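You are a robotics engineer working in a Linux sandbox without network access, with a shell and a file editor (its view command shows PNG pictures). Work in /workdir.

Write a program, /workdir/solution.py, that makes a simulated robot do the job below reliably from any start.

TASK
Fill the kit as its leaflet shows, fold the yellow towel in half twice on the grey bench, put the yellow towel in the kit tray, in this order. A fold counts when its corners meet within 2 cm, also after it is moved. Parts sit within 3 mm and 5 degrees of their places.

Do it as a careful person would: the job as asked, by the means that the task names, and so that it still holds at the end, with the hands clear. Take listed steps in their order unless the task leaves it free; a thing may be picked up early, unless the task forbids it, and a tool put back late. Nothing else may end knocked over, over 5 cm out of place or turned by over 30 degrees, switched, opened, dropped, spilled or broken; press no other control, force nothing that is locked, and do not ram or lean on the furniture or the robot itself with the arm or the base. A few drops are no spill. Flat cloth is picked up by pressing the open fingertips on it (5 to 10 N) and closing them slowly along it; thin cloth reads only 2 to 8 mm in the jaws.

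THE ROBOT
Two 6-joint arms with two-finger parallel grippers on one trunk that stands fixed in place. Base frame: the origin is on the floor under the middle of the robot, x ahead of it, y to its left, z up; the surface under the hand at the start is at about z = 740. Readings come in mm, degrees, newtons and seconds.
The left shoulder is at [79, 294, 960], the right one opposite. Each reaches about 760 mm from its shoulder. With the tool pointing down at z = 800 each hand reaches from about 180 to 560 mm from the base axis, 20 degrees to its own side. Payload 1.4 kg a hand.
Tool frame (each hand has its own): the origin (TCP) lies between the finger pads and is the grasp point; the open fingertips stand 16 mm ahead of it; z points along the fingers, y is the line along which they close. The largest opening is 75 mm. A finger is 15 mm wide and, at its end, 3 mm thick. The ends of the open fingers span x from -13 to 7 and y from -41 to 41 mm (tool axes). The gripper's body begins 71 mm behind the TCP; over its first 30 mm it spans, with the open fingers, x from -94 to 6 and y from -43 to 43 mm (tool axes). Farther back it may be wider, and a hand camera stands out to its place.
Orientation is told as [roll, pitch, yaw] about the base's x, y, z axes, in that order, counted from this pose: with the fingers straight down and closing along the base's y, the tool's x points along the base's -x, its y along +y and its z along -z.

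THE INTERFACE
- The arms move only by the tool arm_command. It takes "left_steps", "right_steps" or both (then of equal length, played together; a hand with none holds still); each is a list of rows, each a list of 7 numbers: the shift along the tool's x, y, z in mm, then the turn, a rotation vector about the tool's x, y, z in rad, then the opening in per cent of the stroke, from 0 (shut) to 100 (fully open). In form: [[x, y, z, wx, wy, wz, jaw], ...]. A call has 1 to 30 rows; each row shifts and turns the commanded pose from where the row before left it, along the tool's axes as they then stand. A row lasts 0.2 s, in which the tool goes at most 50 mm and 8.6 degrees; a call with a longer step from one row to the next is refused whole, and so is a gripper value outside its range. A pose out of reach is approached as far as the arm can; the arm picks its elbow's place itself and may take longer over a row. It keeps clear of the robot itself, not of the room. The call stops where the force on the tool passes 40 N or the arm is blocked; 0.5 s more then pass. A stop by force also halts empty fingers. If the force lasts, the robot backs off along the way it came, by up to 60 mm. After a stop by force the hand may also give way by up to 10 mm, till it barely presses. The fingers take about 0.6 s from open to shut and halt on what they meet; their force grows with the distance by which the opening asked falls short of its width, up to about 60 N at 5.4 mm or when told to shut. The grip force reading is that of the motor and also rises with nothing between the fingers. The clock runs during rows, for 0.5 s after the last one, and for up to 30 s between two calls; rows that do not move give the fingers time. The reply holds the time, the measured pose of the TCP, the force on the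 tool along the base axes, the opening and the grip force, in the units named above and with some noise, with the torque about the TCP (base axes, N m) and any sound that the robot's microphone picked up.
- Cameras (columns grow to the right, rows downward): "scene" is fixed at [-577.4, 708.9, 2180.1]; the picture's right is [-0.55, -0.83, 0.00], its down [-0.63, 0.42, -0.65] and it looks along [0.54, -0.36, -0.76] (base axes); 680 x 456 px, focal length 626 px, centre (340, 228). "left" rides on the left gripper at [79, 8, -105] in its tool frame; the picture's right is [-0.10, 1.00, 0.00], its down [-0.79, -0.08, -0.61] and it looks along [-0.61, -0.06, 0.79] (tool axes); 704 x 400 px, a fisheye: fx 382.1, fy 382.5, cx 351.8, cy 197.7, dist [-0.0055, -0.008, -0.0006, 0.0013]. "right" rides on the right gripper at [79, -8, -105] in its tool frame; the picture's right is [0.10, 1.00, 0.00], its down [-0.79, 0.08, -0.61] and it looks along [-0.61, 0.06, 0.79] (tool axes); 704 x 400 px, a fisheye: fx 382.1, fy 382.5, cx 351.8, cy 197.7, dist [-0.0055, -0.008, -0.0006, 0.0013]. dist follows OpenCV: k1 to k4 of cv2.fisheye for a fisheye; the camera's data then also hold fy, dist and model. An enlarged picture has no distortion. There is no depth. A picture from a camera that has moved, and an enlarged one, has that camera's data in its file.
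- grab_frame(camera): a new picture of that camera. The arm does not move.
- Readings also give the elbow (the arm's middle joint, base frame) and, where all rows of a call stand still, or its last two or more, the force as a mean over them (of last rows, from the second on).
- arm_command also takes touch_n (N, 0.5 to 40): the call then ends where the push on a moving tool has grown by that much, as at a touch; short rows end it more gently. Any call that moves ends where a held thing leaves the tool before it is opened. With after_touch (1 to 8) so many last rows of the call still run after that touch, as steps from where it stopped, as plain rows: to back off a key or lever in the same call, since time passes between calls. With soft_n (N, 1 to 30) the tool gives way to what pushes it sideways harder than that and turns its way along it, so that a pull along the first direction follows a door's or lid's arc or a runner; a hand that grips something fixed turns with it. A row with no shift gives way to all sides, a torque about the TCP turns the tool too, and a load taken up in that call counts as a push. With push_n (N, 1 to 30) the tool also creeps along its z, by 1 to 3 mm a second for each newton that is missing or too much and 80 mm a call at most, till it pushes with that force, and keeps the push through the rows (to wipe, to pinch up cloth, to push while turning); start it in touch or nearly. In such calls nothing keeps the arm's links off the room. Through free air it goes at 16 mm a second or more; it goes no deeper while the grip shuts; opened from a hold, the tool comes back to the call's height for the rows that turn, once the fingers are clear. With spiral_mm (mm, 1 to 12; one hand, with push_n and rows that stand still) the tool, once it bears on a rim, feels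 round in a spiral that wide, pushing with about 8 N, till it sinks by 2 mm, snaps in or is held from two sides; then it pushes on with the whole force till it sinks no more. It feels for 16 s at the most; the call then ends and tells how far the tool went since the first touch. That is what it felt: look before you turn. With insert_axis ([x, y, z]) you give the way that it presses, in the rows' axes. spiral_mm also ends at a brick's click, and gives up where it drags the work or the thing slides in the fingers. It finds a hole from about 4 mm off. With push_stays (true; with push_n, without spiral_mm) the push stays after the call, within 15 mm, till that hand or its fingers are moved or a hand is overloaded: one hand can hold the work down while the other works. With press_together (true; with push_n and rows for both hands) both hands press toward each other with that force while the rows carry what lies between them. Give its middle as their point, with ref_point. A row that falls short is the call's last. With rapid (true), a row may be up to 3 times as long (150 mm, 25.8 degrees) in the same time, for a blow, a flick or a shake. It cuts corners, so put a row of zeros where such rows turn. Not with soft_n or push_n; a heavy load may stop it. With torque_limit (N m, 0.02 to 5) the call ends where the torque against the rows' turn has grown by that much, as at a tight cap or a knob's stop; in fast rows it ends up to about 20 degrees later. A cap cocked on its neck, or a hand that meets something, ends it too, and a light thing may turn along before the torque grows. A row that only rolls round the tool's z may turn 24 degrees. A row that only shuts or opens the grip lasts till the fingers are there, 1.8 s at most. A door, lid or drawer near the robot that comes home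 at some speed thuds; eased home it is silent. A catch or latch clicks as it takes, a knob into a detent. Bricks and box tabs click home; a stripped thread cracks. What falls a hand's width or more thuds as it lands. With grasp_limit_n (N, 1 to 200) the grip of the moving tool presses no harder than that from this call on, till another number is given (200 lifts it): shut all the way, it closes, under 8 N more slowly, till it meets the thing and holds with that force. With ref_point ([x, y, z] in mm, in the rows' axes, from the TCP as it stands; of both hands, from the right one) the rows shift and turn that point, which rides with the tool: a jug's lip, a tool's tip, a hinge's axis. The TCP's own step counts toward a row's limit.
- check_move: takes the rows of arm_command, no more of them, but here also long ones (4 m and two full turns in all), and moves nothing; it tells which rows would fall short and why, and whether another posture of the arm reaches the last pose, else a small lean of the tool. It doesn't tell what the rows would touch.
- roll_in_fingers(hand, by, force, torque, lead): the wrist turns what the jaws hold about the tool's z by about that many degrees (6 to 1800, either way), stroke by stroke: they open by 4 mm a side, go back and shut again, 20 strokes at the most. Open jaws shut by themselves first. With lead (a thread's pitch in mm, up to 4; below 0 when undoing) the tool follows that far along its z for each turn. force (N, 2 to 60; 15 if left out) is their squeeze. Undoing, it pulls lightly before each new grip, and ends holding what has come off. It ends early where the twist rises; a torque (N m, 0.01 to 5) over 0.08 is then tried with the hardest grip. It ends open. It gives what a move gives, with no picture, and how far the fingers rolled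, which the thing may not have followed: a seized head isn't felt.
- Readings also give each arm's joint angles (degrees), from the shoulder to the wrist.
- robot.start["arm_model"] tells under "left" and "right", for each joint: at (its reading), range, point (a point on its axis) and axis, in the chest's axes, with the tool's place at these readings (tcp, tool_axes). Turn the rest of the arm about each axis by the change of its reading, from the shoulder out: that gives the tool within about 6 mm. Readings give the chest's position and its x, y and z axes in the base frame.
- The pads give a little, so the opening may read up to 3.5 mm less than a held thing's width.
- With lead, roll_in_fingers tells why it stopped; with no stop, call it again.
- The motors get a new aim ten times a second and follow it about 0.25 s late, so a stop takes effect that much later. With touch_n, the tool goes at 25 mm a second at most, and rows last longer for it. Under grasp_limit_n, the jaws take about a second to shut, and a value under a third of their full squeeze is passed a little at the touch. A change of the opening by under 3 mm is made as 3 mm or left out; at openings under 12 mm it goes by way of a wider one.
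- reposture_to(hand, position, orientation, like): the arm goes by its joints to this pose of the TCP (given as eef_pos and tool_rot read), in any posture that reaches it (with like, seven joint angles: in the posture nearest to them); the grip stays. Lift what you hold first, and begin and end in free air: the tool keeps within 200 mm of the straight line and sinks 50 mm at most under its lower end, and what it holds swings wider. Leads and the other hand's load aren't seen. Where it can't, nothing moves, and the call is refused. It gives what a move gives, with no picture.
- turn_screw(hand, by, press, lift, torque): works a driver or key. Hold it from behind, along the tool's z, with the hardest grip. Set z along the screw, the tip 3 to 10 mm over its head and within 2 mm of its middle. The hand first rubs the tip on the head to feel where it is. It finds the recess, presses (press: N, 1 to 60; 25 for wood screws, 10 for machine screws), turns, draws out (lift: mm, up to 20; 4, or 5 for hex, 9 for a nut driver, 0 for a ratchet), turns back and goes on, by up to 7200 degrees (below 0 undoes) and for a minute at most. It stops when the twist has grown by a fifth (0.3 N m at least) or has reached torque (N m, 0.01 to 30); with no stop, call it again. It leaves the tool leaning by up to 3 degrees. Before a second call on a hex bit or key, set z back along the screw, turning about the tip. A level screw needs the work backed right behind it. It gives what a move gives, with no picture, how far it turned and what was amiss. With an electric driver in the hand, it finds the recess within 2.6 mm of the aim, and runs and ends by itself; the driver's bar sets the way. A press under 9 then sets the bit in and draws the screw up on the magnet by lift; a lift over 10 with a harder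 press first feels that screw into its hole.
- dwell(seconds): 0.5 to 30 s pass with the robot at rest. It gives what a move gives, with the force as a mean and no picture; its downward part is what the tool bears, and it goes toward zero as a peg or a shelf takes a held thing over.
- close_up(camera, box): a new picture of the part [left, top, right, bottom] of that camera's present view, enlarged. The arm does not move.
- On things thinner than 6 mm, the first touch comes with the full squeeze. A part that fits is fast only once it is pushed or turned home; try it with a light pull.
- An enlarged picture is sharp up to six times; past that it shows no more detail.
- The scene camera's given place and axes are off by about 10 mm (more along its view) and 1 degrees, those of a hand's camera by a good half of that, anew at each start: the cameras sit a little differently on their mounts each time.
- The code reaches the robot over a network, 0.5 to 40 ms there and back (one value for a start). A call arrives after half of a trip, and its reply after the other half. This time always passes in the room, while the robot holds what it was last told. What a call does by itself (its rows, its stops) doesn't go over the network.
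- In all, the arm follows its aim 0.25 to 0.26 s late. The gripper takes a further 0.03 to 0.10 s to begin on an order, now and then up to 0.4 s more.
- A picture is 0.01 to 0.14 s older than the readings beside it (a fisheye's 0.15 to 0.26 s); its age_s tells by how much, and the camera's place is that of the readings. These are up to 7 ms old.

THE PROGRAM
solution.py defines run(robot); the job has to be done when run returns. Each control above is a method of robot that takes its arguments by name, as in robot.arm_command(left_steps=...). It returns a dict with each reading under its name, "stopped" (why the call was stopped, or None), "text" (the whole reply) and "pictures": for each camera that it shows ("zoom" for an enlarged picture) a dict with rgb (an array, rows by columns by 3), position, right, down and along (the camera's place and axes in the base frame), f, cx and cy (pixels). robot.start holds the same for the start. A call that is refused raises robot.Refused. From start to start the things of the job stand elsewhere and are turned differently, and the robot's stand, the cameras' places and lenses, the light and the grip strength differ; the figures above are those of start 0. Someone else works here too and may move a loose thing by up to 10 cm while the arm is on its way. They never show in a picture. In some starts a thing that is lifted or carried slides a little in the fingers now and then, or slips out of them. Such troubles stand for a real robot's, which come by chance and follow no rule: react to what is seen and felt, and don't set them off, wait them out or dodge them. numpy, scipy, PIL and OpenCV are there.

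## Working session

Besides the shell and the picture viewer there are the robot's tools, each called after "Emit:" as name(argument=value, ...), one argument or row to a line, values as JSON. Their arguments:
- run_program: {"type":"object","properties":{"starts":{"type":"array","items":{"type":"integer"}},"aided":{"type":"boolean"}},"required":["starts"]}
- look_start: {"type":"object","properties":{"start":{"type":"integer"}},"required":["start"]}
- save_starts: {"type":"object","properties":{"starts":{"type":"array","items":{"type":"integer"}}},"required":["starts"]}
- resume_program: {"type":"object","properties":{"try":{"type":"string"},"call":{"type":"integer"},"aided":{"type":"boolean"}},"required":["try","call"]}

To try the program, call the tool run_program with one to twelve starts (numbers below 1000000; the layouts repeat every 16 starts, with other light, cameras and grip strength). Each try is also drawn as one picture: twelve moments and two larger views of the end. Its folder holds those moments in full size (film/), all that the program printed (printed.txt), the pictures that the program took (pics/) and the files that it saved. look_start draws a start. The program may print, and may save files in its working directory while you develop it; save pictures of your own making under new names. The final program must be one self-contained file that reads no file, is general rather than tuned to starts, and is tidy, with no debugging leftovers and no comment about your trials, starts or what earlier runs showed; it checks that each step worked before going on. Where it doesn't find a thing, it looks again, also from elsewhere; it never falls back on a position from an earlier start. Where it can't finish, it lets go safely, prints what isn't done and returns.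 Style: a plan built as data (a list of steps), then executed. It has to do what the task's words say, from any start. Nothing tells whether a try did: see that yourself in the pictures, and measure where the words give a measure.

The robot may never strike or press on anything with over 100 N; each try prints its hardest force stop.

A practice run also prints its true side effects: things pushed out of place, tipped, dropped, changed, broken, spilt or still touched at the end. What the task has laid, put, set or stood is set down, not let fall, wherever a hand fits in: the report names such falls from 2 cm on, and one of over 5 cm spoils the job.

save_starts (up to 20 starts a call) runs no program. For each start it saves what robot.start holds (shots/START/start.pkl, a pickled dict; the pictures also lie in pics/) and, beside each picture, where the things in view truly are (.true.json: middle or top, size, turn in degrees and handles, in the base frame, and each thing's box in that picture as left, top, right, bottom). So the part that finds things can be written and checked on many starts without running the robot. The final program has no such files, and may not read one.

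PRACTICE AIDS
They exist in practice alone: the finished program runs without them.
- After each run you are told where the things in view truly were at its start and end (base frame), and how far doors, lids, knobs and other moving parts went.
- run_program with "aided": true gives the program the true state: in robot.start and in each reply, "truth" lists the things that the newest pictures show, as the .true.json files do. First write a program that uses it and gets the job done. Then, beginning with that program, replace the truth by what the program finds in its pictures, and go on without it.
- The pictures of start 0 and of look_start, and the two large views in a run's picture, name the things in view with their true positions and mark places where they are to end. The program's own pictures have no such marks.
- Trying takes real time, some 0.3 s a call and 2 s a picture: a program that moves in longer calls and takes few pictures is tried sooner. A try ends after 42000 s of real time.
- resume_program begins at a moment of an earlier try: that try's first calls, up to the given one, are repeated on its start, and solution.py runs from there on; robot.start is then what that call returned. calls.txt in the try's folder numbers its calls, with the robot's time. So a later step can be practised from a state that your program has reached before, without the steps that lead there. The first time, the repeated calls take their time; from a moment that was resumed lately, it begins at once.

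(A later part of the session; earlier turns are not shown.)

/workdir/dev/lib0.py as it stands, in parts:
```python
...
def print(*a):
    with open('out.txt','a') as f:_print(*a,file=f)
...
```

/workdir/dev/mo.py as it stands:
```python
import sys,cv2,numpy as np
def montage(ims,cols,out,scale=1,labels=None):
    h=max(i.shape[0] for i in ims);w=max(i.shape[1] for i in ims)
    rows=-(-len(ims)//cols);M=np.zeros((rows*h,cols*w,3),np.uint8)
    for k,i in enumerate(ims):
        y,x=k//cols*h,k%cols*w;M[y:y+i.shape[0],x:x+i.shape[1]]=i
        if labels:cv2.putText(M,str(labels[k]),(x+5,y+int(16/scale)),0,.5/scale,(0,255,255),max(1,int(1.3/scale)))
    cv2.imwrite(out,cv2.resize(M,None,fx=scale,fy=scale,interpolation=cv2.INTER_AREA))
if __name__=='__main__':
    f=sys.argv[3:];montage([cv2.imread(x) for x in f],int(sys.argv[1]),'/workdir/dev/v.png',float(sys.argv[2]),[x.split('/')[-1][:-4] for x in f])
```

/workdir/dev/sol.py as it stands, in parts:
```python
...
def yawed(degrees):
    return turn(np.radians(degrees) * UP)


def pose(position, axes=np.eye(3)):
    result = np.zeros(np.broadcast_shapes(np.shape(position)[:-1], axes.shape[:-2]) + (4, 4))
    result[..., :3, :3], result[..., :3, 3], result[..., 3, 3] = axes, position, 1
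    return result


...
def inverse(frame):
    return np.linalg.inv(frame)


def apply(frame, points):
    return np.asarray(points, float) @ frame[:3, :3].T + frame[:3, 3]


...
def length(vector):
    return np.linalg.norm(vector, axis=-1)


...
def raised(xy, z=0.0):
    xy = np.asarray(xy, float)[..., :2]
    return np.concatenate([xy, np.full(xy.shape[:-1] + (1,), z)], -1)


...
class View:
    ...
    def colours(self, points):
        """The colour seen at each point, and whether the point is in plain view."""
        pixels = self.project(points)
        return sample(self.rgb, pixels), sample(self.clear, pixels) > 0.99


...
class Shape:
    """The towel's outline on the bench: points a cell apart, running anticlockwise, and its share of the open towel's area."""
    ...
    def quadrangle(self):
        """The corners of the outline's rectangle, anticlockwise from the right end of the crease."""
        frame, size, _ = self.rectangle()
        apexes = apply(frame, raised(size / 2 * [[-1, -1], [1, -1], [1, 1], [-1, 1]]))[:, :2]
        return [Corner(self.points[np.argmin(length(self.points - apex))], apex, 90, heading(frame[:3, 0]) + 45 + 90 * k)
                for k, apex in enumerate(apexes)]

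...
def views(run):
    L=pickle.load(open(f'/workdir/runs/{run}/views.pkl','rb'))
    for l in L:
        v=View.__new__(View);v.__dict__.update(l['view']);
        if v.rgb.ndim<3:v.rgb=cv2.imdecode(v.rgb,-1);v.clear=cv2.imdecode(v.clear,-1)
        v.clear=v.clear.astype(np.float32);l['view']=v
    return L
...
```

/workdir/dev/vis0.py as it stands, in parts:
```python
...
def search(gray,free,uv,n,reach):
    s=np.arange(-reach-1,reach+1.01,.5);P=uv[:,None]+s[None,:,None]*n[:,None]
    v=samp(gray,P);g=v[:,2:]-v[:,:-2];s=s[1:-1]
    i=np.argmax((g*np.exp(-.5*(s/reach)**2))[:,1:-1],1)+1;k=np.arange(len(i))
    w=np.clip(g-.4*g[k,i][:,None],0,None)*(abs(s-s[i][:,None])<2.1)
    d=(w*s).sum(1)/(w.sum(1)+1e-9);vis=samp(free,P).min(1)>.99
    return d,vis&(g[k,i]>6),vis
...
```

```bash
cd /workdir && python3 sm.py '^134' | sed 's/<<[^>]*>>/!/g' | cut -c1-260; cd dev && MIN=0.78 python3 vs.py '^137_start(10|12|4)$' 7 0.62 0,28
```

```text
134_start0 .26 T .32 T .34 H251 .64 H236 .95 H243 .86 H246 .87 H244 ! .84 H256 .95 H247 .94 H261 .95 F1@433(157x332/3 e6,32) 14@458(171x155/4 e29) 16@488(166x166/13 e44) t2062
134_start1 .28 T .44 H184 .79 H201 .89 x H253 .92 H250 .94 F1@327(153x334/12 e10,15) 14@352(189x167/32 e13,50) ! .28 T .37 H204 .45 H166 .39 Rb H209 .85 H220 .94 H231 .97 H245 ! .95 H198 .96 H239 .98 H241 .95 H241 .98 H244 .9 H234 .96 F1@693(169x317/12 e14,54)
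134_start10 .27 T .57 H259 .67 H222 .95 H242 .99 F1@314(158x334/6 e3,5) Rb 14@340(176x159/7 e26) 16@368(171x159/12 e44) t1367
134_start11 .26 T .77 H185 .88 H256 .94 F1@291(156x343/26 e9,21) ! .48 H239 .44 H269 .51 H234 .47 H242 .54 H227 .8 H243 .96 H246 ! .96 x H263 .94 H261 .94 H237 .98 H253 .93 H241 .98 x H265 .94 H275 ! t2751
134_start12 .26 T .48 H196 .51 H217 .83 H230 .92 H225 .95 H230 .97 F1@340(167x315/4 e5,28) 14@366(169x171/25 e6,57) ! .28 T .36 H226 .51 H249 .67 x H233 .95 x H255 .92 H249 .96 H249 ! .96 H244 .89 H241 .97 x H264 .98 H260 .97 F1@694(157x337/3 e17,27) Rb ! Rb t
134_start13 .27 T .42 H283 .63 H228 .97 F1@303(165x314/6 e3,4) 14@329(175x183/31 e6,96) ! .29 T .38 H228 .46 H329 .67 H221 .93 H242 .94 H254 .94 H250 ! .97 H256 .97 x H263 .94 x H256 .88 H257 .84 x H261 .85 H273 .54 H131 ! t3011
134_start14 .24 T .49 H198 .91 H245 .92 H250 .98 F1@305(156x339/11 e8,18) ! F1@311(156x337/13 e8,18) ! .49 x H258 .44 H256 .49 H260 .98 F1@411(157x338/5 e6,12) ! t1570
134_start15 .25 T .39 H220 .58 H219 .96 F1@299(166x316/3 e3,8) 14@323(187x180/34 e10,82) ! .3 T .38 H270 .38 H224 .38 H272 .47 H158 .49 H238 .55 H245 ! .59 H303 .61 H216 .96 H249 .87 H258 .96 F1@618(157x331/7 e14,21) 14@644(167x170/40 e5,77) ! t2952
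134_start3 ! ! .26 T .59 H215 .92 x H276 .96 F1@715(151x332/21 e9,61) ! t1550
134_start4 .29 T .67 H226 .91 H277 .85 x H258 .96 F1@307(156x330/23 e7,68) ! .47 H287 .52 H189 .41 H235 .58 H274 .57 H217 .95 Rb R R ! .45 H260 .41 H310 .47 H215 .51 H227 .94 H228 .93 F1@602(176x322/14 e33,46) ! t2646
134_start6 .25 T .47 H241 .58 H234 .95 Ra F1@264(158x335/3 e7,12) 14@289(170x158/6 e20) ! 14@315(167x149/8 e36) ! 14@343(172x134/14 e28) ! t1261
134_start7 .24 T .39 H186 .46 H270 .68 x H250 .9 H282 .29 T .31 T ! .38 H281 .56 H193 .89 H236 .96 H247 .98 F1@507(155x340/9 e10,23) ! F1@513(155x340/8 e10,23) 14@538(195x179/29 e6,22) ! t2129
```

View /workdir/dev/v.png

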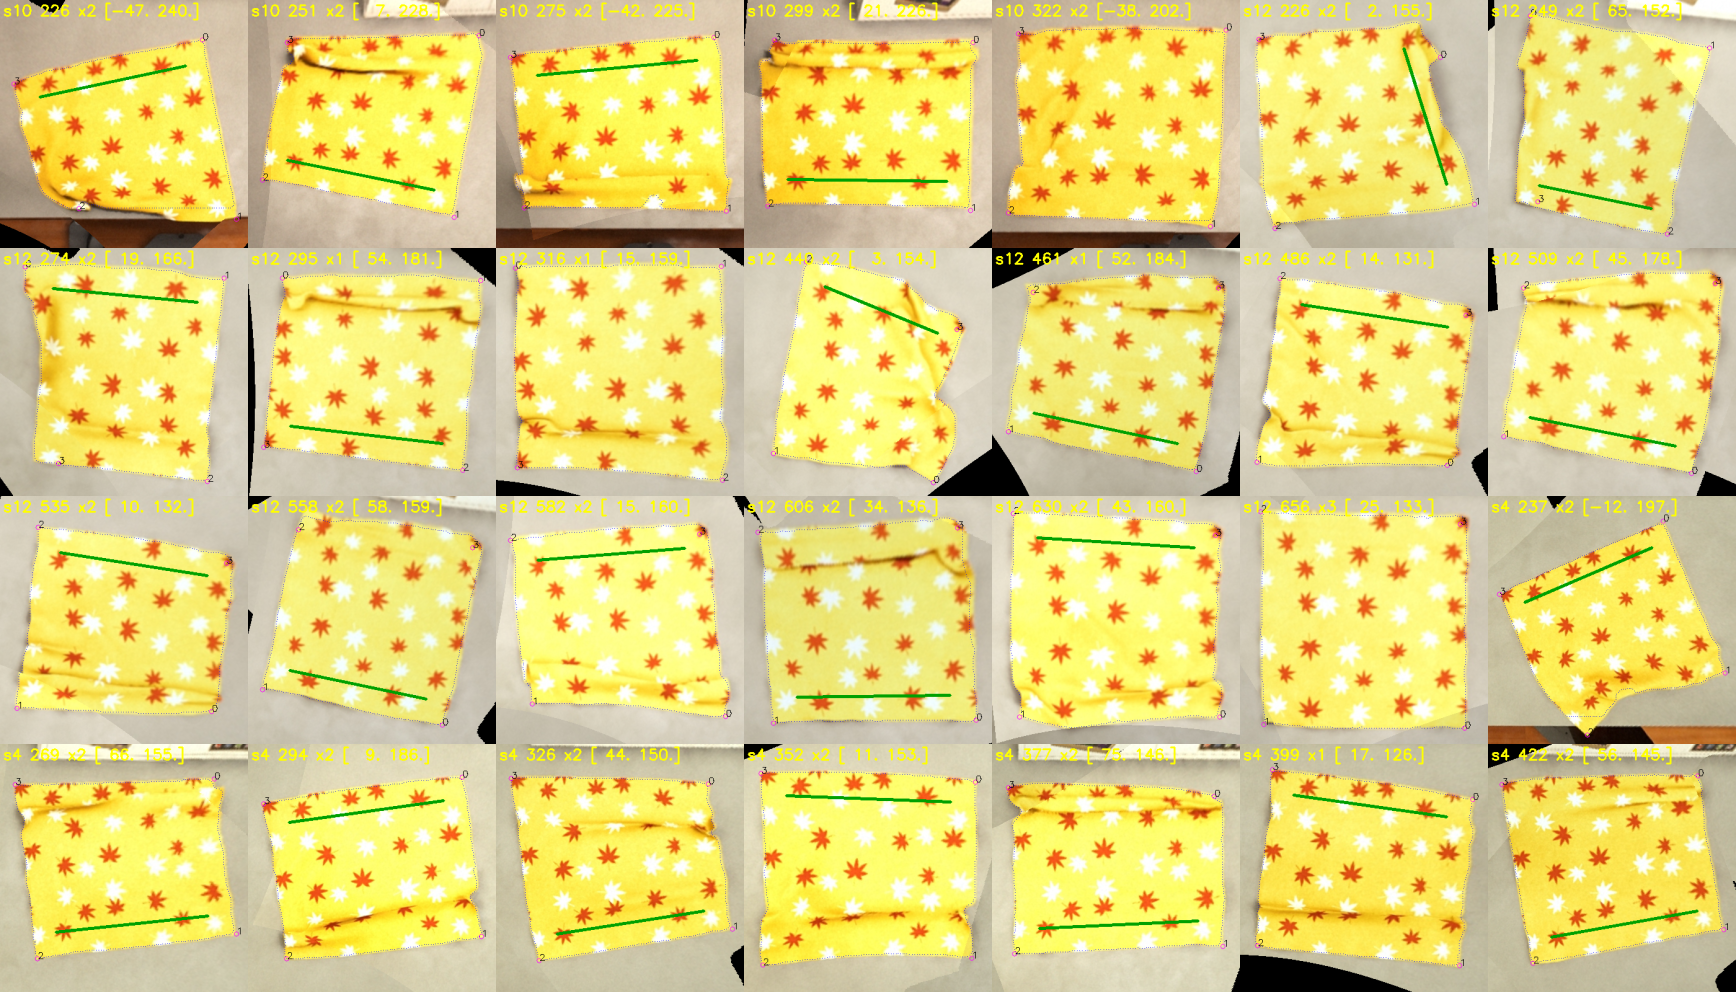

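```bash
cd /workdir/dev && cat > vc.py <<'EOF'
from sol import *
from mo import montage
import sys,os,re
def shape_of(P):
    s=Shape.__new__(Shape);s.points=P;s.trailing=0;s.free=np.ones(len(P),bool);s.share=cv2.contourArea(np.float32(P))/325**2;return s
ims=[];lab=[];N=0
for r in sorted(os.listdir('../runs')):
  if not re.search(sys.argv[1],r):continue
  G=[];pre=[int(l.split(':')[0])-1 for l in open(f'../runs/{r}/out.txt') if 'CP next 11' in l]
  for v in views(r):
    if v['tag']!='towel':continue
    G.append(v)
    if 'shape' not in v:continue
    g,G=G,[]
    if v['n'] not in pre:continue
    N+=1;s=shape_of(v['shape']);T=apply(v['T0'],v['truth']['yellow towel']['own_corners'])
    for q in s.quadrangle():
      t=min(T,key=lambda t:length(t[:2]-q.apex));e=length(t-raised(q.apex,1))
      if e<float(sys.argv[2]):continue
      fr=pose(raised(q.apex),yawed(q.inward-45));cells=apply(fr,raised(np.stack(np.mgrid[:200,:200],-1)*.5-15,2));im=np.zeros((200,200,3),np.uint8)
      for x in g[::-1]:
        col,seen=x['view'].colours(cells);im[seen]=col[seen][:,::-1]
      p=(apply(inverse(fr),t)[:2]+15)*2;cv2.circle(im,(int(p[1]),int(p[0])),4,(255,0,255),1)
      ims.append(im);lab.append(f"{r[1:3]}s{r[9:]} {v['n']} z{t[2]:.0f} b{q.bluntness:.0f}")
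print(N,len(ims));montage(ims,9,'v.png',1,lab)
EOF
python3 vc.py '^13[467]' 16
```

```text
37 22
```

View /workdir/dev/v.png

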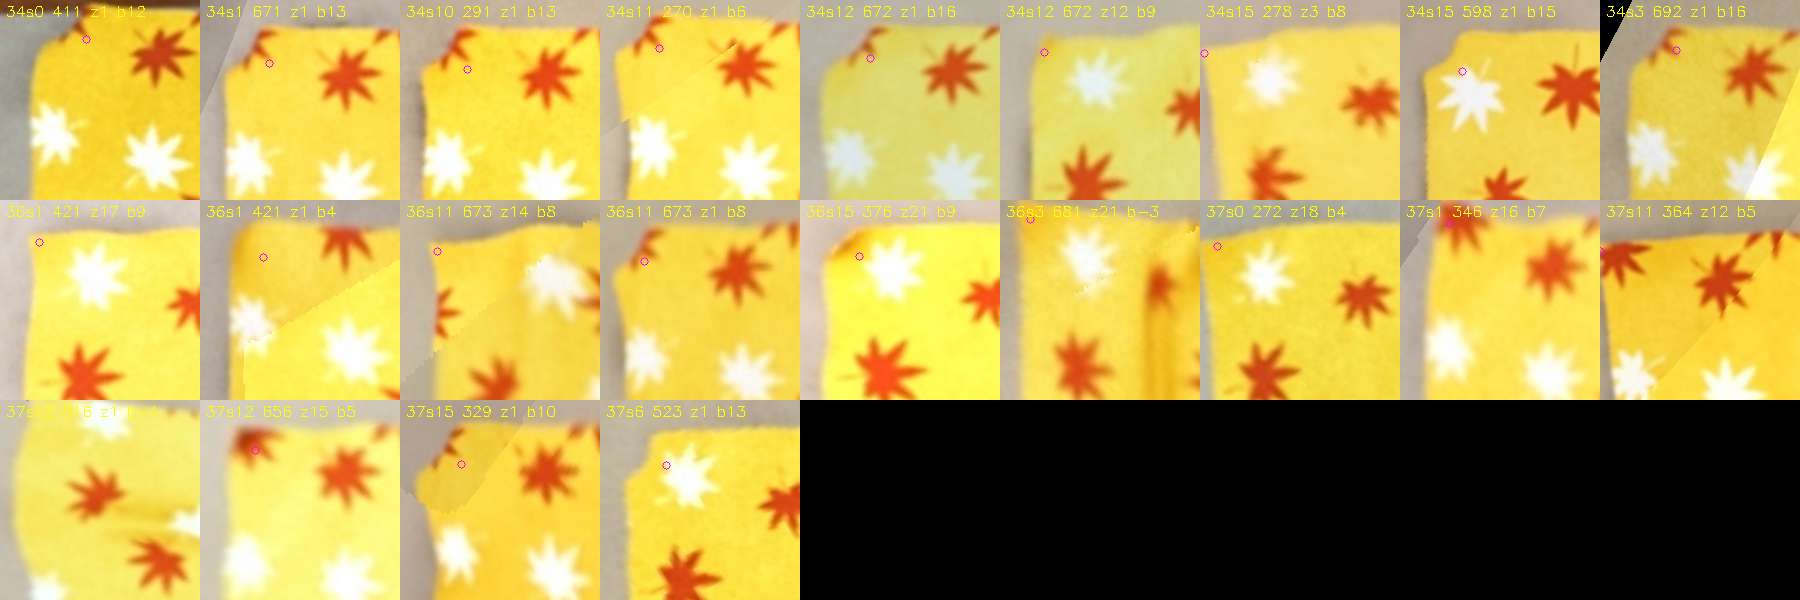

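```bash
cd /workdir && ls && wc -l src/*.py && cat src/a_base.py
```

```text
__pycache__
dev
ed
fl.sh
go.sh
lg.sh
mk.sh
pics
rn.sh
runs
rv.sh
shots
sm.py
solution.py
src
src_bite
src_c15
src_c16
src_face
src_hem
src_mid
src_pull
src_ridge
src_two
start0
vt.sh
   495 src/a_base.py
   158 src/b_tray.py
   216 src/c_cell.py
   281 src/d_parts.py
    81 src/e_leaflet.py
   301 src/f_kit.py
   169 src/g_towel.py
   250 src/h_cloth.py
   252 src/i_fold.py
    84 src/j_plan.py
  2287 total
"""Fill the printing kit, fold the yellow towel twice and lay it in the kit tray.

Lengths are in mm. Places are given in the bench frame: its origin lies on the bench under the
middle of the tray as first found, x points to the tray's empty bay, y to the left and z up.
"""
import copy
import itertools
import re
from collections import Counter
from dataclasses import dataclass
from typing import Callable

import cv2
import numpy as np
from scipy import ndimage
from scipy.optimize import least_squares, linear_sum_assignment
from scipy.spatial.transform import Rotation

HANDS = ("left", "right")
BENCH_HEIGHT = 740.0
STROKE = 75.0
FINGERTIP = 16.0
LONGEST_ROW = (49.0, 8.4)
UP = np.array([0.0, 0.0, 1.0])
FINGERS_DOWN = np.diag([-1.0, 1.0, -1.0])


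class Failure(Exception):
    """A step that could not be done."""


# ---------------------------------------------------------------- geometry

def turn(vector):
    return Rotation.from_rotvec(vector).as_matrix()


def turn_vector(matrix):
    return Rotation.from_matrix(matrix).as_rotvec()


def yawed(degrees):
    return turn(np.radians(degrees) * UP)


def pose(position, axes=np.eye(3)):
    result = np.zeros(np.broadcast_shapes(np.shape(position)[:-1], axes.shape[:-2]) + (4, 4))
    result[..., :3, :3], result[..., :3, 3], result[..., 3, 3] = axes, position, 1
    return result


def twist(values):
    """The pose made of a shift and a rotation vector in degrees."""
    return pose(values[:3], turn(np.radians(values[3:])))


def inverse(frame):
    return np.linalg.inv(frame)


def apply(frame, points):
    return np.asarray(points, float) @ frame[:3, :3].T + frame[:3, 3]


def apply_each(frames, points):
    return points @ np.swapaxes(frames[..., :3, :3], -1, -2) + frames[..., None, :3, 3]


def shifted(frame, shift):
    return pose(shift) @ frame


def at_height(frame, z):
    return shifted(frame, (z - frame[2, 3]) * UP)


def blend(first, second, share):
    axes = first[:3, :3] @ turn(share * turn_vector(first[:3, :3].T @ second[:3, :3]))
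    return pose(first[:3, 3] + share * (second[:3, 3] - first[:3, 3]), axes)


def gap(first, second):
    """Distance and angle (degrees) between two poses."""
    step = inverse(first) @ second
    return length(step[:3, 3]), np.degrees(length(turn_vector(step[:3, :3])))


def length(vector):
    return np.linalg.norm(vector, axis=-1)


def unit(vector):
    return vector / (length(vector)[..., None] + 1e-12)


def outside(*excesses):
    """Distance from a box, given how far a point lies beyond each pair of its faces."""
    excess = np.stack(np.broadcast_arrays(*excesses), -1)
    return length(np.maximum(excess, 0)) + np.minimum(excess.max(-1), 0)


def left_of(vector):
    return np.stack([-vector[..., 1], vector[..., 0]], -1)


def heading(vector):
    return np.degrees(np.arctan2(vector[..., 1], vector[..., 0]))


def toward(degrees):
    return np.stack([np.cos(np.radians(degrees)), np.sin(np.radians(degrees))], -1)


def wrapped(degrees, period=360):
    return (degrees + period / 2) % period - period / 2


def raised(xy, z=0.0):
    xy = np.asarray(xy, float)[..., :2]
    return np.concatenate([xy, np.full(xy.shape[:-1] + (1,), z)], -1)


def levelled(frame):
    """The frame as it would stand upright on the bench."""
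    return pose(raised(frame[:3, 3]), yawed(heading(frame[:3, 0])))


def grid(low, high, step):
    xs, ys = (np.arange(a, b + step / 2, step) for a, b in zip(low, high))
    return np.stack(np.meshgrid(xs, ys, indexing="ij"), -1)


def hand_axes(yaw, lean=0.0, roll=0.0):
    """Fingers down, closing across `yaw`; they lean toward `yaw` and roll toward its left."""
    angles = np.stack(np.broadcast_arrays(yaw, roll, np.negative(lean)), -1)
    return Rotation.from_euler("ZXY", angles, degrees=True).as_matrix() @ FINGERS_DOWN


# ---------------------------------------------------------------- cameras

def sample(image, pixels):
    pixels = np.asarray(pixels, np.float32)
    rows = pixels.reshape(-1, 1, 2) if pixels.ndim == 2 else pixels
    values = cv2.remap(image, rows[..., 0], rows[..., 1], cv2.INTER_LINEAR)
    return values[:, 0] if pixels.ndim == 2 else values


def gripper_hulls(opening, back=58):
    """Corner points of both fingers and of their rail, in the tool frame."""
    inner = opening / 2
    finger = np.array([[7, inner, 16], [7, inner + 3, 16], [-13, inner, 16], [-13, inner + 3, 16],
                       [7, inner, -52], [7, inner + 28, -52], [-back, inner, -52], [-back, inner + 28, -52]])
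    half = max(inner + 28, 45)
    rail = np.array(list(itertools.product((7, -94), np.linspace(-half, half, 5), (-56, -100))))
    return [finger, finger * [1, -1, 1], rail]


class View:
    """A picture with its lens and its camera's pose."""

    def __init__(self, picture, frame=None):
        axes = np.array([picture["right"], picture["down"], picture["along"]]).T
        self.read_frame = pose(picture["position"], turn(turn_vector(axes)))
        self.frame = self.read_frame if frame is None else frame
        self.rgb = np.asarray(picture["rgb"], np.uint8)
        self.size = np.array(self.rgb.shape[1::-1])
        self.focal = np.array([picture["f"], picture.get("fy", picture["f"])])
        self.centre = np.array([picture["cx"], picture["cy"]]) - 0.5
        self.fisheye = np.r_[picture["dist"][::-1], 1] if picture.get("model") == "fisheye" else None
        self.clear = np.ones(self.rgb.shape[:2], np.float32)

    @property
    def eye(self):
        return self.frame[:3, 3]

    def pixels(self, local):
        """Pixels of points given in the camera's own axes."""
        if self.fisheye is None:
            return local[..., :2] / np.maximum(local[..., 2:], 1.0) * self.focal + self.centre
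        angle = np.arctan2(length(local[..., :2]), local[..., 2])[..., None]
        return unit(local[..., :2]) * angle * np.polyval(self.fisheye, angle ** 2) * self.focal + self.centre

    def project(self, points):
        return self.pixels(apply(inverse(self.frame), points))

    def rays(self, pixels):
        flat = (np.asarray(pixels, float) - self.centre) / self.focal
        radius = length(flat)[..., None]
        angle = np.arctan(radius)
        for _ in range(0 if self.fisheye is None else 6):
            angle = radius / np.polyval(self.fisheye, angle ** 2)
        return np.concatenate([unit(flat) * np.sin(angle), np.cos(angle)], -1) @ self.frame[:3, :3].T

    def onto(self, pixels, z):
        rays = self.rays(pixels)
        return self.eye + rays * (z - self.eye[2]) / np.minimum(rays[..., 2:], -1e-3)

    def hide(self, points, margin):
        """Mark the outline of these points as hidden."""
        hull = cv2.convexHull(np.clip(self.project(points), -9000, 9000).astype(np.int32))
        cv2.fillConvexPoly(self.clear, hull, 0)
        cv2.polylines(self.clear, [hull], True, 0, max(1, int(2 * margin)))

    def colours(self, points):
        """The colour seen at each point, and whether the point is in plain view."""
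        pixels = self.project(points)
        return sample(self.rgb, pixels), sample(self.clear, pixels) > 0.99


# ---------------------------------------------------------------- arms

class Arm:
    """Kinematics of one arm, with the errors of its readings as learnt from its camera.

    Angles are those of the six moving joints in radians, counted from a straight, level arm.
    """

    JOINTS = [0, 1, 3, 4, 5, 6]
    # Expected size of the errors: stand (mm, degrees), joints 2 to 6, camera mount, sag.
    ERROR_SIZE = np.array([60, 60, 4, 0.5, 0.5, 10, 0.5, 0.7, 3, 3, 3, 6, 6, 6, 0.5, 0.5, 0.5,
                           0.4, 0.4, 0.4, 0.3])
    USUAL_SAG = np.array([0.4, -0.2, 0.9, 0.4])
    STIFFNESS = np.array([80, 80, 80, 10, 10, 10]) * 1000.0
    FRICTION = np.radians([0.15, 0.4, 0.35, 0.28, 0.1, 0.2])
    # Balls (tool frame x, y, z, radius) that the robot keeps off its own body.
    GUARD = np.array([[x, side * y, z, radius] for side in (-1, 1) for x, y, z, radius in (
        (-9, 3, 4, 32), (-80, 27, -65, 27), (-5, 35, -58, 21), (-94, 18, -97, 8),
        (91, 9, -127, 12), (-45, 0, -168, 35))])
    # Radii of the same balls, of the wrist's two motors and of the arm behind them, that the two arms keep apart.
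    BALL_RADII = np.array([15, 9, 9, 12, 17, 43] * 2 + [42, 53] + [40] * 4 + [55] * 3)

    def __init__(self, hand, start):
        model = start["arm_model"][hand]
        chest = np.array(start["chest position"])
        points = np.array(model["point"])[self.JOINTS] + chest
        tool = pose(model["tcp"] + chest, turn(turn_vector(np.array(model["tool_axes"]).T)))
        wrist = points[5] + tool[:3, 2] * ((points[4] - points[5]) @ tool[:3, 2])
        self.hand = hand
        self.pivot = raised(points[0], points[1][2])
        self.links = length(np.diff([self.pivot, *points[1:4], wrist], axis=0))
        self.wrist = apply(inverse(tool), wrist)
        mirrored = -np.sign(model["axis"][0][2])
        travel = np.radians(np.array(model["range"]).T - model["at"])[:, self.JOINTS]
        self.limits = self.inverse_kinematics(tool) + np.sort(travel * [mirrored, 1, 1, 1, mirrored, mirrored], 0)
        self.lens = View(start["pictures"][hand])
        self.jaw = STROKE
        self.note(start)
        self.forget_command()
        self.read_mount = inverse(self.read_tool) @ self.lens.read_frame
        self.rough_stand = pose(-BENCH_HEIGHT * UP)
        self.set_errors(np.zeros(len(self.ERROR_SIZE)))
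        self.calibrated = False

    def note(self, reply):
        if self.hand + "_eef_pos" in reply:
            axes = Rotation.from_euler("xyz", reply[self.hand + "_tool_rot"], degrees=True).as_matrix()
            self.read_tool = pose(reply[self.hand + "_eef_pos"], axes @ FINGERS_DOWN)
            self.width, self.squeeze = reply[self.hand + "_width"], reply[self.hand + "_grip_force"]

    def forget_command(self):
        self.command, self.lead = self.read_tool, np.zeros(6)

    def rows_through(self, tools, openings):
        """Command rows through these poses, one each; every joint is led by as much as friction holds it back."""
        commands, last = [self.command], self.inverse_kinematics(self.command) - self.lead
        for angles in self.allowed(self.angles_for(np.array(tools))):
            self.lead, last = np.clip(self.lead + 4 * (angles - last), -self.FRICTION, self.FRICTION), angles
            command = self.forward_kinematics(angles + self.lead)
            commands.append(blend(commands[-1], command, 1 / max(1, *np.divide(gap(commands[-1], command), LONGEST_ROW))))
        self.command = commands[-1]
        steps = inverse(commands[:-1]) @ commands[1:]
        jaws = np.broadcast_to(openings, len(tools)) * 100 / STROKE
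        rows = np.c_[steps[:, :3, 3], turn_vector(steps[:, :3, :3]), np.clip(jaws, 0, 100)]
        return np.where(abs(rows) < 1e-8, 0, rows)

    def set_errors(self, errors):
        self.errors = errors
        self.stand = self.rough_stand @ pose(self.pivot) @ twist(errors[:6]) @ pose(-self.pivot)
        self.offsets = np.radians(np.r_[0, errors[6:11]])
        self.mount = self.read_mount @ twist(errors[11:17])
        self.sag = np.radians(self.USUAL_SAG + errors[17:])

    def inverse_kinematics(self, tool):
        wrist = tool[..., :3, :3] @ self.wrist + tool[..., :3, 3] - self.pivot
        azimuth = np.arctan2(wrist[..., 1], wrist[..., 0])
        axes = turn(-azimuth[..., None] * UP) @ tool[..., :3, :3] @ FINGERS_DOWN
        pitch = np.arctan2(axes[..., 0, 2], axes[..., 2, 2]) + np.pi / 2
        offset, upper, fore, hand = self.links
        out = length(wrist[..., :2]) - offset - hand * np.cos(pitch)
        down = -wrist[..., 2] - hand * np.sin(pitch)
        elbow = np.arccos(np.clip((out ** 2 + down ** 2 - upper ** 2 - fore ** 2) / (2 * upper * fore), -1, 1))
        shoulder = np.arctan2(down, out) - np.arctan2(fore * np.sin(elbow), upper + fore * np.cos(elbow))
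        return np.stack([-azimuth, shoulder, elbow, pitch - shoulder - elbow,
                         -np.arcsin(np.clip(axes[..., 1, 2], -1, 1)),
                         np.arctan2(axes[..., 1, 0], axes[..., 1, 1])], -1)

    def forward_kinematics(self, angles):
        slopes = np.cumsum(angles[..., 1:4], -1)
        out, down = self.links[0] + np.cos(slopes) @ self.links[1:], np.sin(slopes) @ self.links[1:]
        wrist = np.stack([out * np.cos(angles[..., 0]), -out * np.sin(angles[..., 0]), -down], -1)
        hand = Rotation.from_euler("YXZ", np.concatenate([slopes[..., 2:] - np.pi / 2, angles[..., 4:]], -1))
        axes = turn(-angles[..., :1] * UP) @ hand.as_matrix() @ FINGERS_DOWN
        return pose(self.pivot + wrist - axes @ self.wrist, axes)

    def deviation(self, angles):
        """True joint angles less the read ones."""
        levers = np.cos(np.cumsum(angles[..., 1:4], -1))
        side, pitch = angles[..., 4], angles[..., 1:4].sum(-1)
        loads = np.stack([levers @ [1, 0.7, 0.3] - 1, levers[..., 1:] @ [1, 0.4] - 1,
                          levers[..., 2] * (0.4 + 0.6 * np.cos(side)), -np.sin(side) * np.sin(pitch)], -1)
        result = np.zeros_like(angles) + self.offsets
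        result[..., 1:5] += self.sag * loads
        return result

    def true_pose(self, read_tool):
        angles = self.inverse_kinematics(read_tool)
        return self.stand @ self.forward_kinematics(angles + self.deviation(angles))

    def angles_for(self, tool):
        """The joint readings at which the tool truly has this pose."""
        angles = self.inverse_kinematics(inverse(self.stand) @ tool)
        return angles - self.deviation(angles - self.deviation(angles))

    def allowed(self, angles):
        """The nearest angles that keep off the joints' ends and off a stretched elbow."""
        return np.clip(angles, self.limits[0] + np.radians([1, 1, 22, 1, 1, 1]), self.limits[1] - np.radians(1))

    def slack(self, tool):
        """Degrees left to the nearest joint limit or to a stretched elbow; negative out of reach."""
        angles = self.angles_for(np.asarray(tool))
        room = np.minimum(angles - self.limits[0], self.limits[1] - angles).min(-1)
        return np.degrees(np.minimum(room, angles[..., 2] - np.radians(16)))

    def body_room(self, tool):
        """Distance of the hand from the robot's own platform, shoulders and mast."""
        x, y, z = np.moveaxis(apply_each(inverse(self.stand) @ tool, self.GUARD[:, :3]), -1, 0)
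        platform = outside(x - 158, abs(y) - 432, abs(z - 828) - 33)
        shoulders = outside(np.hypot(x - 60, abs(y) - 300) - 55, abs(z - 920) - 60)
        return (np.min([platform, shoulders, np.hypot(x, y) - 60], 0) - self.GUARD[:, 3]).min(-1)

    def balls(self, tools):
        """The middles of the balls that cover the hand and the arm, for each tool pose."""
        angles = self.angles_for(tools)
        slopes = np.cumsum(angles[:, 1:4], -1)
        slopes = np.c_[slopes, slopes[:, 2] - np.pi / 2]
        stations = np.subtract.outer([4, 2.15, 1.8, 1.6, 1.4, 1.2, 1, 0.75, 0.5], np.arange(4))
        links = (np.r_[self.links[1:], 64] * np.clip(stations, 0, 1)).T
        out, down = self.links[0] + np.cos(slopes) @ links, np.sin(slopes) @ links
        forearm = np.stack([out * np.cos(angles[:, :1]), -out * np.sin(angles[:, :1]), -down], -1)
        return np.concatenate([apply_each(tools, self.GUARD[:, :3]), apply(self.stand, self.pivot + forearm)], 1)

    def preloaded(self, tool, force):
        """The pose to aim at so that the fingertips, held at `tool`, exert this force."""
        angles = self.angles_for(tool)
        tips = self.true_pose(self.forward_kinematics(angles + 1e-4 * np.eye(7, 6))) @ [0, 0, FINGERTIP, 1]
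        torques = (tips[:6, :3] - tips[6, :3]) @ force / 1e-4
        return self.true_pose(self.forward_kinematics(angles + torques / self.STIFFNESS))

    @property
    def tool(self):
        return self.true_pose(self.read_tool)

    @property
    def aim(self):
        """Where the tool was last sent."""
        return self.true_pose(self.forward_kinematics(self.inverse_kinematics(self.command) - self.lead))

    @property
    def shoulder(self):
        return apply(self.stand, self.pivot)

    def bearing(self, point):
        return heading(np.asarray(point)[..., :2] - self.shoulder[:2])

    def outline(self, opening):
        """Points on the outside of the hand and its camera, in the tool frame."""
        camera = self.mount[:3, 3] + np.array(list(itertools.product((-18, 22), (-20, 20), (-24, 8))))
        wrist = self.wrist + np.array(list(itertools.product((-55, 55), (-55, 55), (0,))))
        return np.vstack(gripper_hulls(opening) + [camera, wrist])

    def joint_path(self, tools):
        """Poses a row apart that lead through these poses with the joints turning evenly."""
        corners = self.allowed(self.angles_for(np.array(tools)))
        angles = np.vstack([np.linspace(*ends, 200) for ends in zip(corners, corners[1:])])
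        fine = self.true_pose(self.forward_kinematics(angles))
        steps = inverse(fine[:-1]) @ fine[1:]
        effort = np.cumsum(np.maximum(length(steps[:, :3, 3]) / 38, length(turn_vector(steps[:, :3, :3])) / 0.11))
        return fine[1:][np.searchsorted(effort, np.linspace(0, effort[-1], int(effort[-1]) + 2)[1:])]

    def calibrate(self, sightings):
        """Fit the errors to pairs of read and true camera poses; returns each pair's misfit."""
        read, true = (np.array(frames) for frames in zip(*sightings))
        if len(sightings) == 1:
            self.rough_stand = levelled(true[0]) @ inverse(levelled(read[0])) @ pose(-BENCH_HEIGHT * UP)
        ahead = pose([0, 0, 220])

        def misfits(errors):
            self.set_errors(errors)
            off = inverse(true @ ahead) @ self.true_pose(read @ inverse(self.read_mount)) @ self.mount @ ahead
            return np.c_[off[:, :3, 3] / 0.5, np.degrees(turn_vector(off[:, :3, :3])) / 0.15]

        def residuals(errors):
            return np.r_[misfits(errors).ravel(), errors / self.ERROR_SIZE]

        best = least_squares(residuals, self.errors, x_scale=self.ERROR_SIZE, method="lm", ftol=1e-4)
        return np.sqrt(np.mean(misfits(best.x) ** 2, 1))


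def arms_apart(first, second):
    """The room between two arms, each given with its tool poses, for every pair of poses."""
    ones, others = (arm.balls(tools) for arm, tools in (first, second))
    distances = length(ones[:, None, :, None] - others[:, None])
    return (distances - np.add.outer(Arm.BALL_RADII, Arm.BALL_RADII)).min((2, 3))


class Rig:
    """Moves the arms and takes pictures, all in the bench frame."""

    def __init__(self, robot):
        self.robot = robot
        self.left, self.right = self.arms = [Arm(hand, robot.start) for hand in HANDS]

    def other(self, arm):
        return self.right if arm is self.left else self.left

    def call(self, control, **arguments):
        reply = getattr(self.robot, control)(**arguments)
        for arm in self.arms:
            arm.note(reply)
        return reply

    def play(self, rows, **options):
        """Send rows for one or both arms; returns why they were stopped, if they were."""
        steps = {arm.hand + "_steps": values.tolist() for arm, values in rows.items()}
        reply = self.call("arm_command", **steps, **options)
        for arm, values in rows.items():
            arm.jaw = values[-1, 6] * STROKE / 100
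            if reply["stopped"] or f"{arm.hand} hand out of reach" in reply["text"]:
                arm.forget_command()
        return reply["stopped"]

    def follow(self, paths, openings=None, **options):
        """Take each arm through its poses, a row each; cloth that brushes off the fingers does not end the move."""
        done, count = 0, max(map(len, paths.values()))
        jaws = openings or {arm: [arm.jaw] * count for arm in paths}
        while done < count:
            part = slice(done, done + 30)
            stopped = self.play({arm: arm.rows_through(paths[arm][part], jaws[arm][part]) for arm in paths}, **options)
            loss = re.search(r"row (\d+).*left the tool", stopped or "")
            if stopped and not loss:
                return
            done += max(int(loss[1]) - 1, 1) if loss else 30

    def move(self, paths, step=39.0, rest=0, **options):
        """Take each arm in straight lines through its poses, the arms keeping time."""
        corners = {arm: [arm.aim, *path] for arm, path in paths.items()}
        fine = {arm: [] for arm in paths}
        for k in range(max(map(len, paths.values()))):
            spans = np.array([gap(*path[k:k + 2]) for path in corners.values()])
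            count = max(1, int(np.ceil((spans / [step, 6.5]).max())))
            for arm, path in corners.items():
                fine[arm] += [blend(*path[k:k + 2], (i + 1) / count) for i in range(count)]
        self.follow({arm: path + path[-1:] * rest for arm, path in fine.items()}, **options)

    def settle(self, goals, tolerance=1.5, tries=3):
        """Make up for what friction leaves undone."""
        for _ in range(tries):
            misses = {arm: (goal - arm.tool)[:3, 3] for arm, goal in goals.items()}
            SETTLE.append(round(float(max(map(length, misses.values()))), 1))
            if max(map(length, misses.values())) <= tolerance:
                return
            self.move({arm: [shifted(arm.aim, 0.7 * miss)] for arm, miss in misses.items()}, step=3, rest=1)

    def set_jaws(self, openings, **options):
        self.play({arm: np.array([[0] * 6 + [100 * openings[arm] / STROKE]] * 2) for arm in openings}, **options)

    def bear_down(self, arms, newtons):
        """Press on what the hands touch with this force."""
        self.move({arm: [arm.preloaded(arm.tool, -newtons * UP)] for arm in arms}, step=6, rest=1)

    def look(self, arm, at=None):
        """A picture from the hand's camera, enlarged round the points `at` if given."""
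        if at is None:
            picture = self.call("grab_frame", camera=arm.hand)["pictures"][arm.hand]
        else:
            pixels = arm.lens.pixels(apply(inverse(arm.tool @ arm.mount), at))
            low = np.clip(pixels.min(0), 0, arm.lens.size - 40)
            high = np.clip(pixels.max(0), low + 40, arm.lens.size)
            box = [int(value) for value in (*low, *high)]
            picture = self.call("close_up", camera=arm.hand, box=box)["pictures"]["zoom"]
        view = View(picture)
        view.frame = arm.tool @ arm.mount @ inverse(arm.read_tool @ arm.read_mount) @ view.read_frame
        for hull in gripper_hulls(arm.width):
            view.hide(apply(arm.tool, hull), view.focal[0] * (0.02 if arm.calibrated else 0.06))
        return view
```

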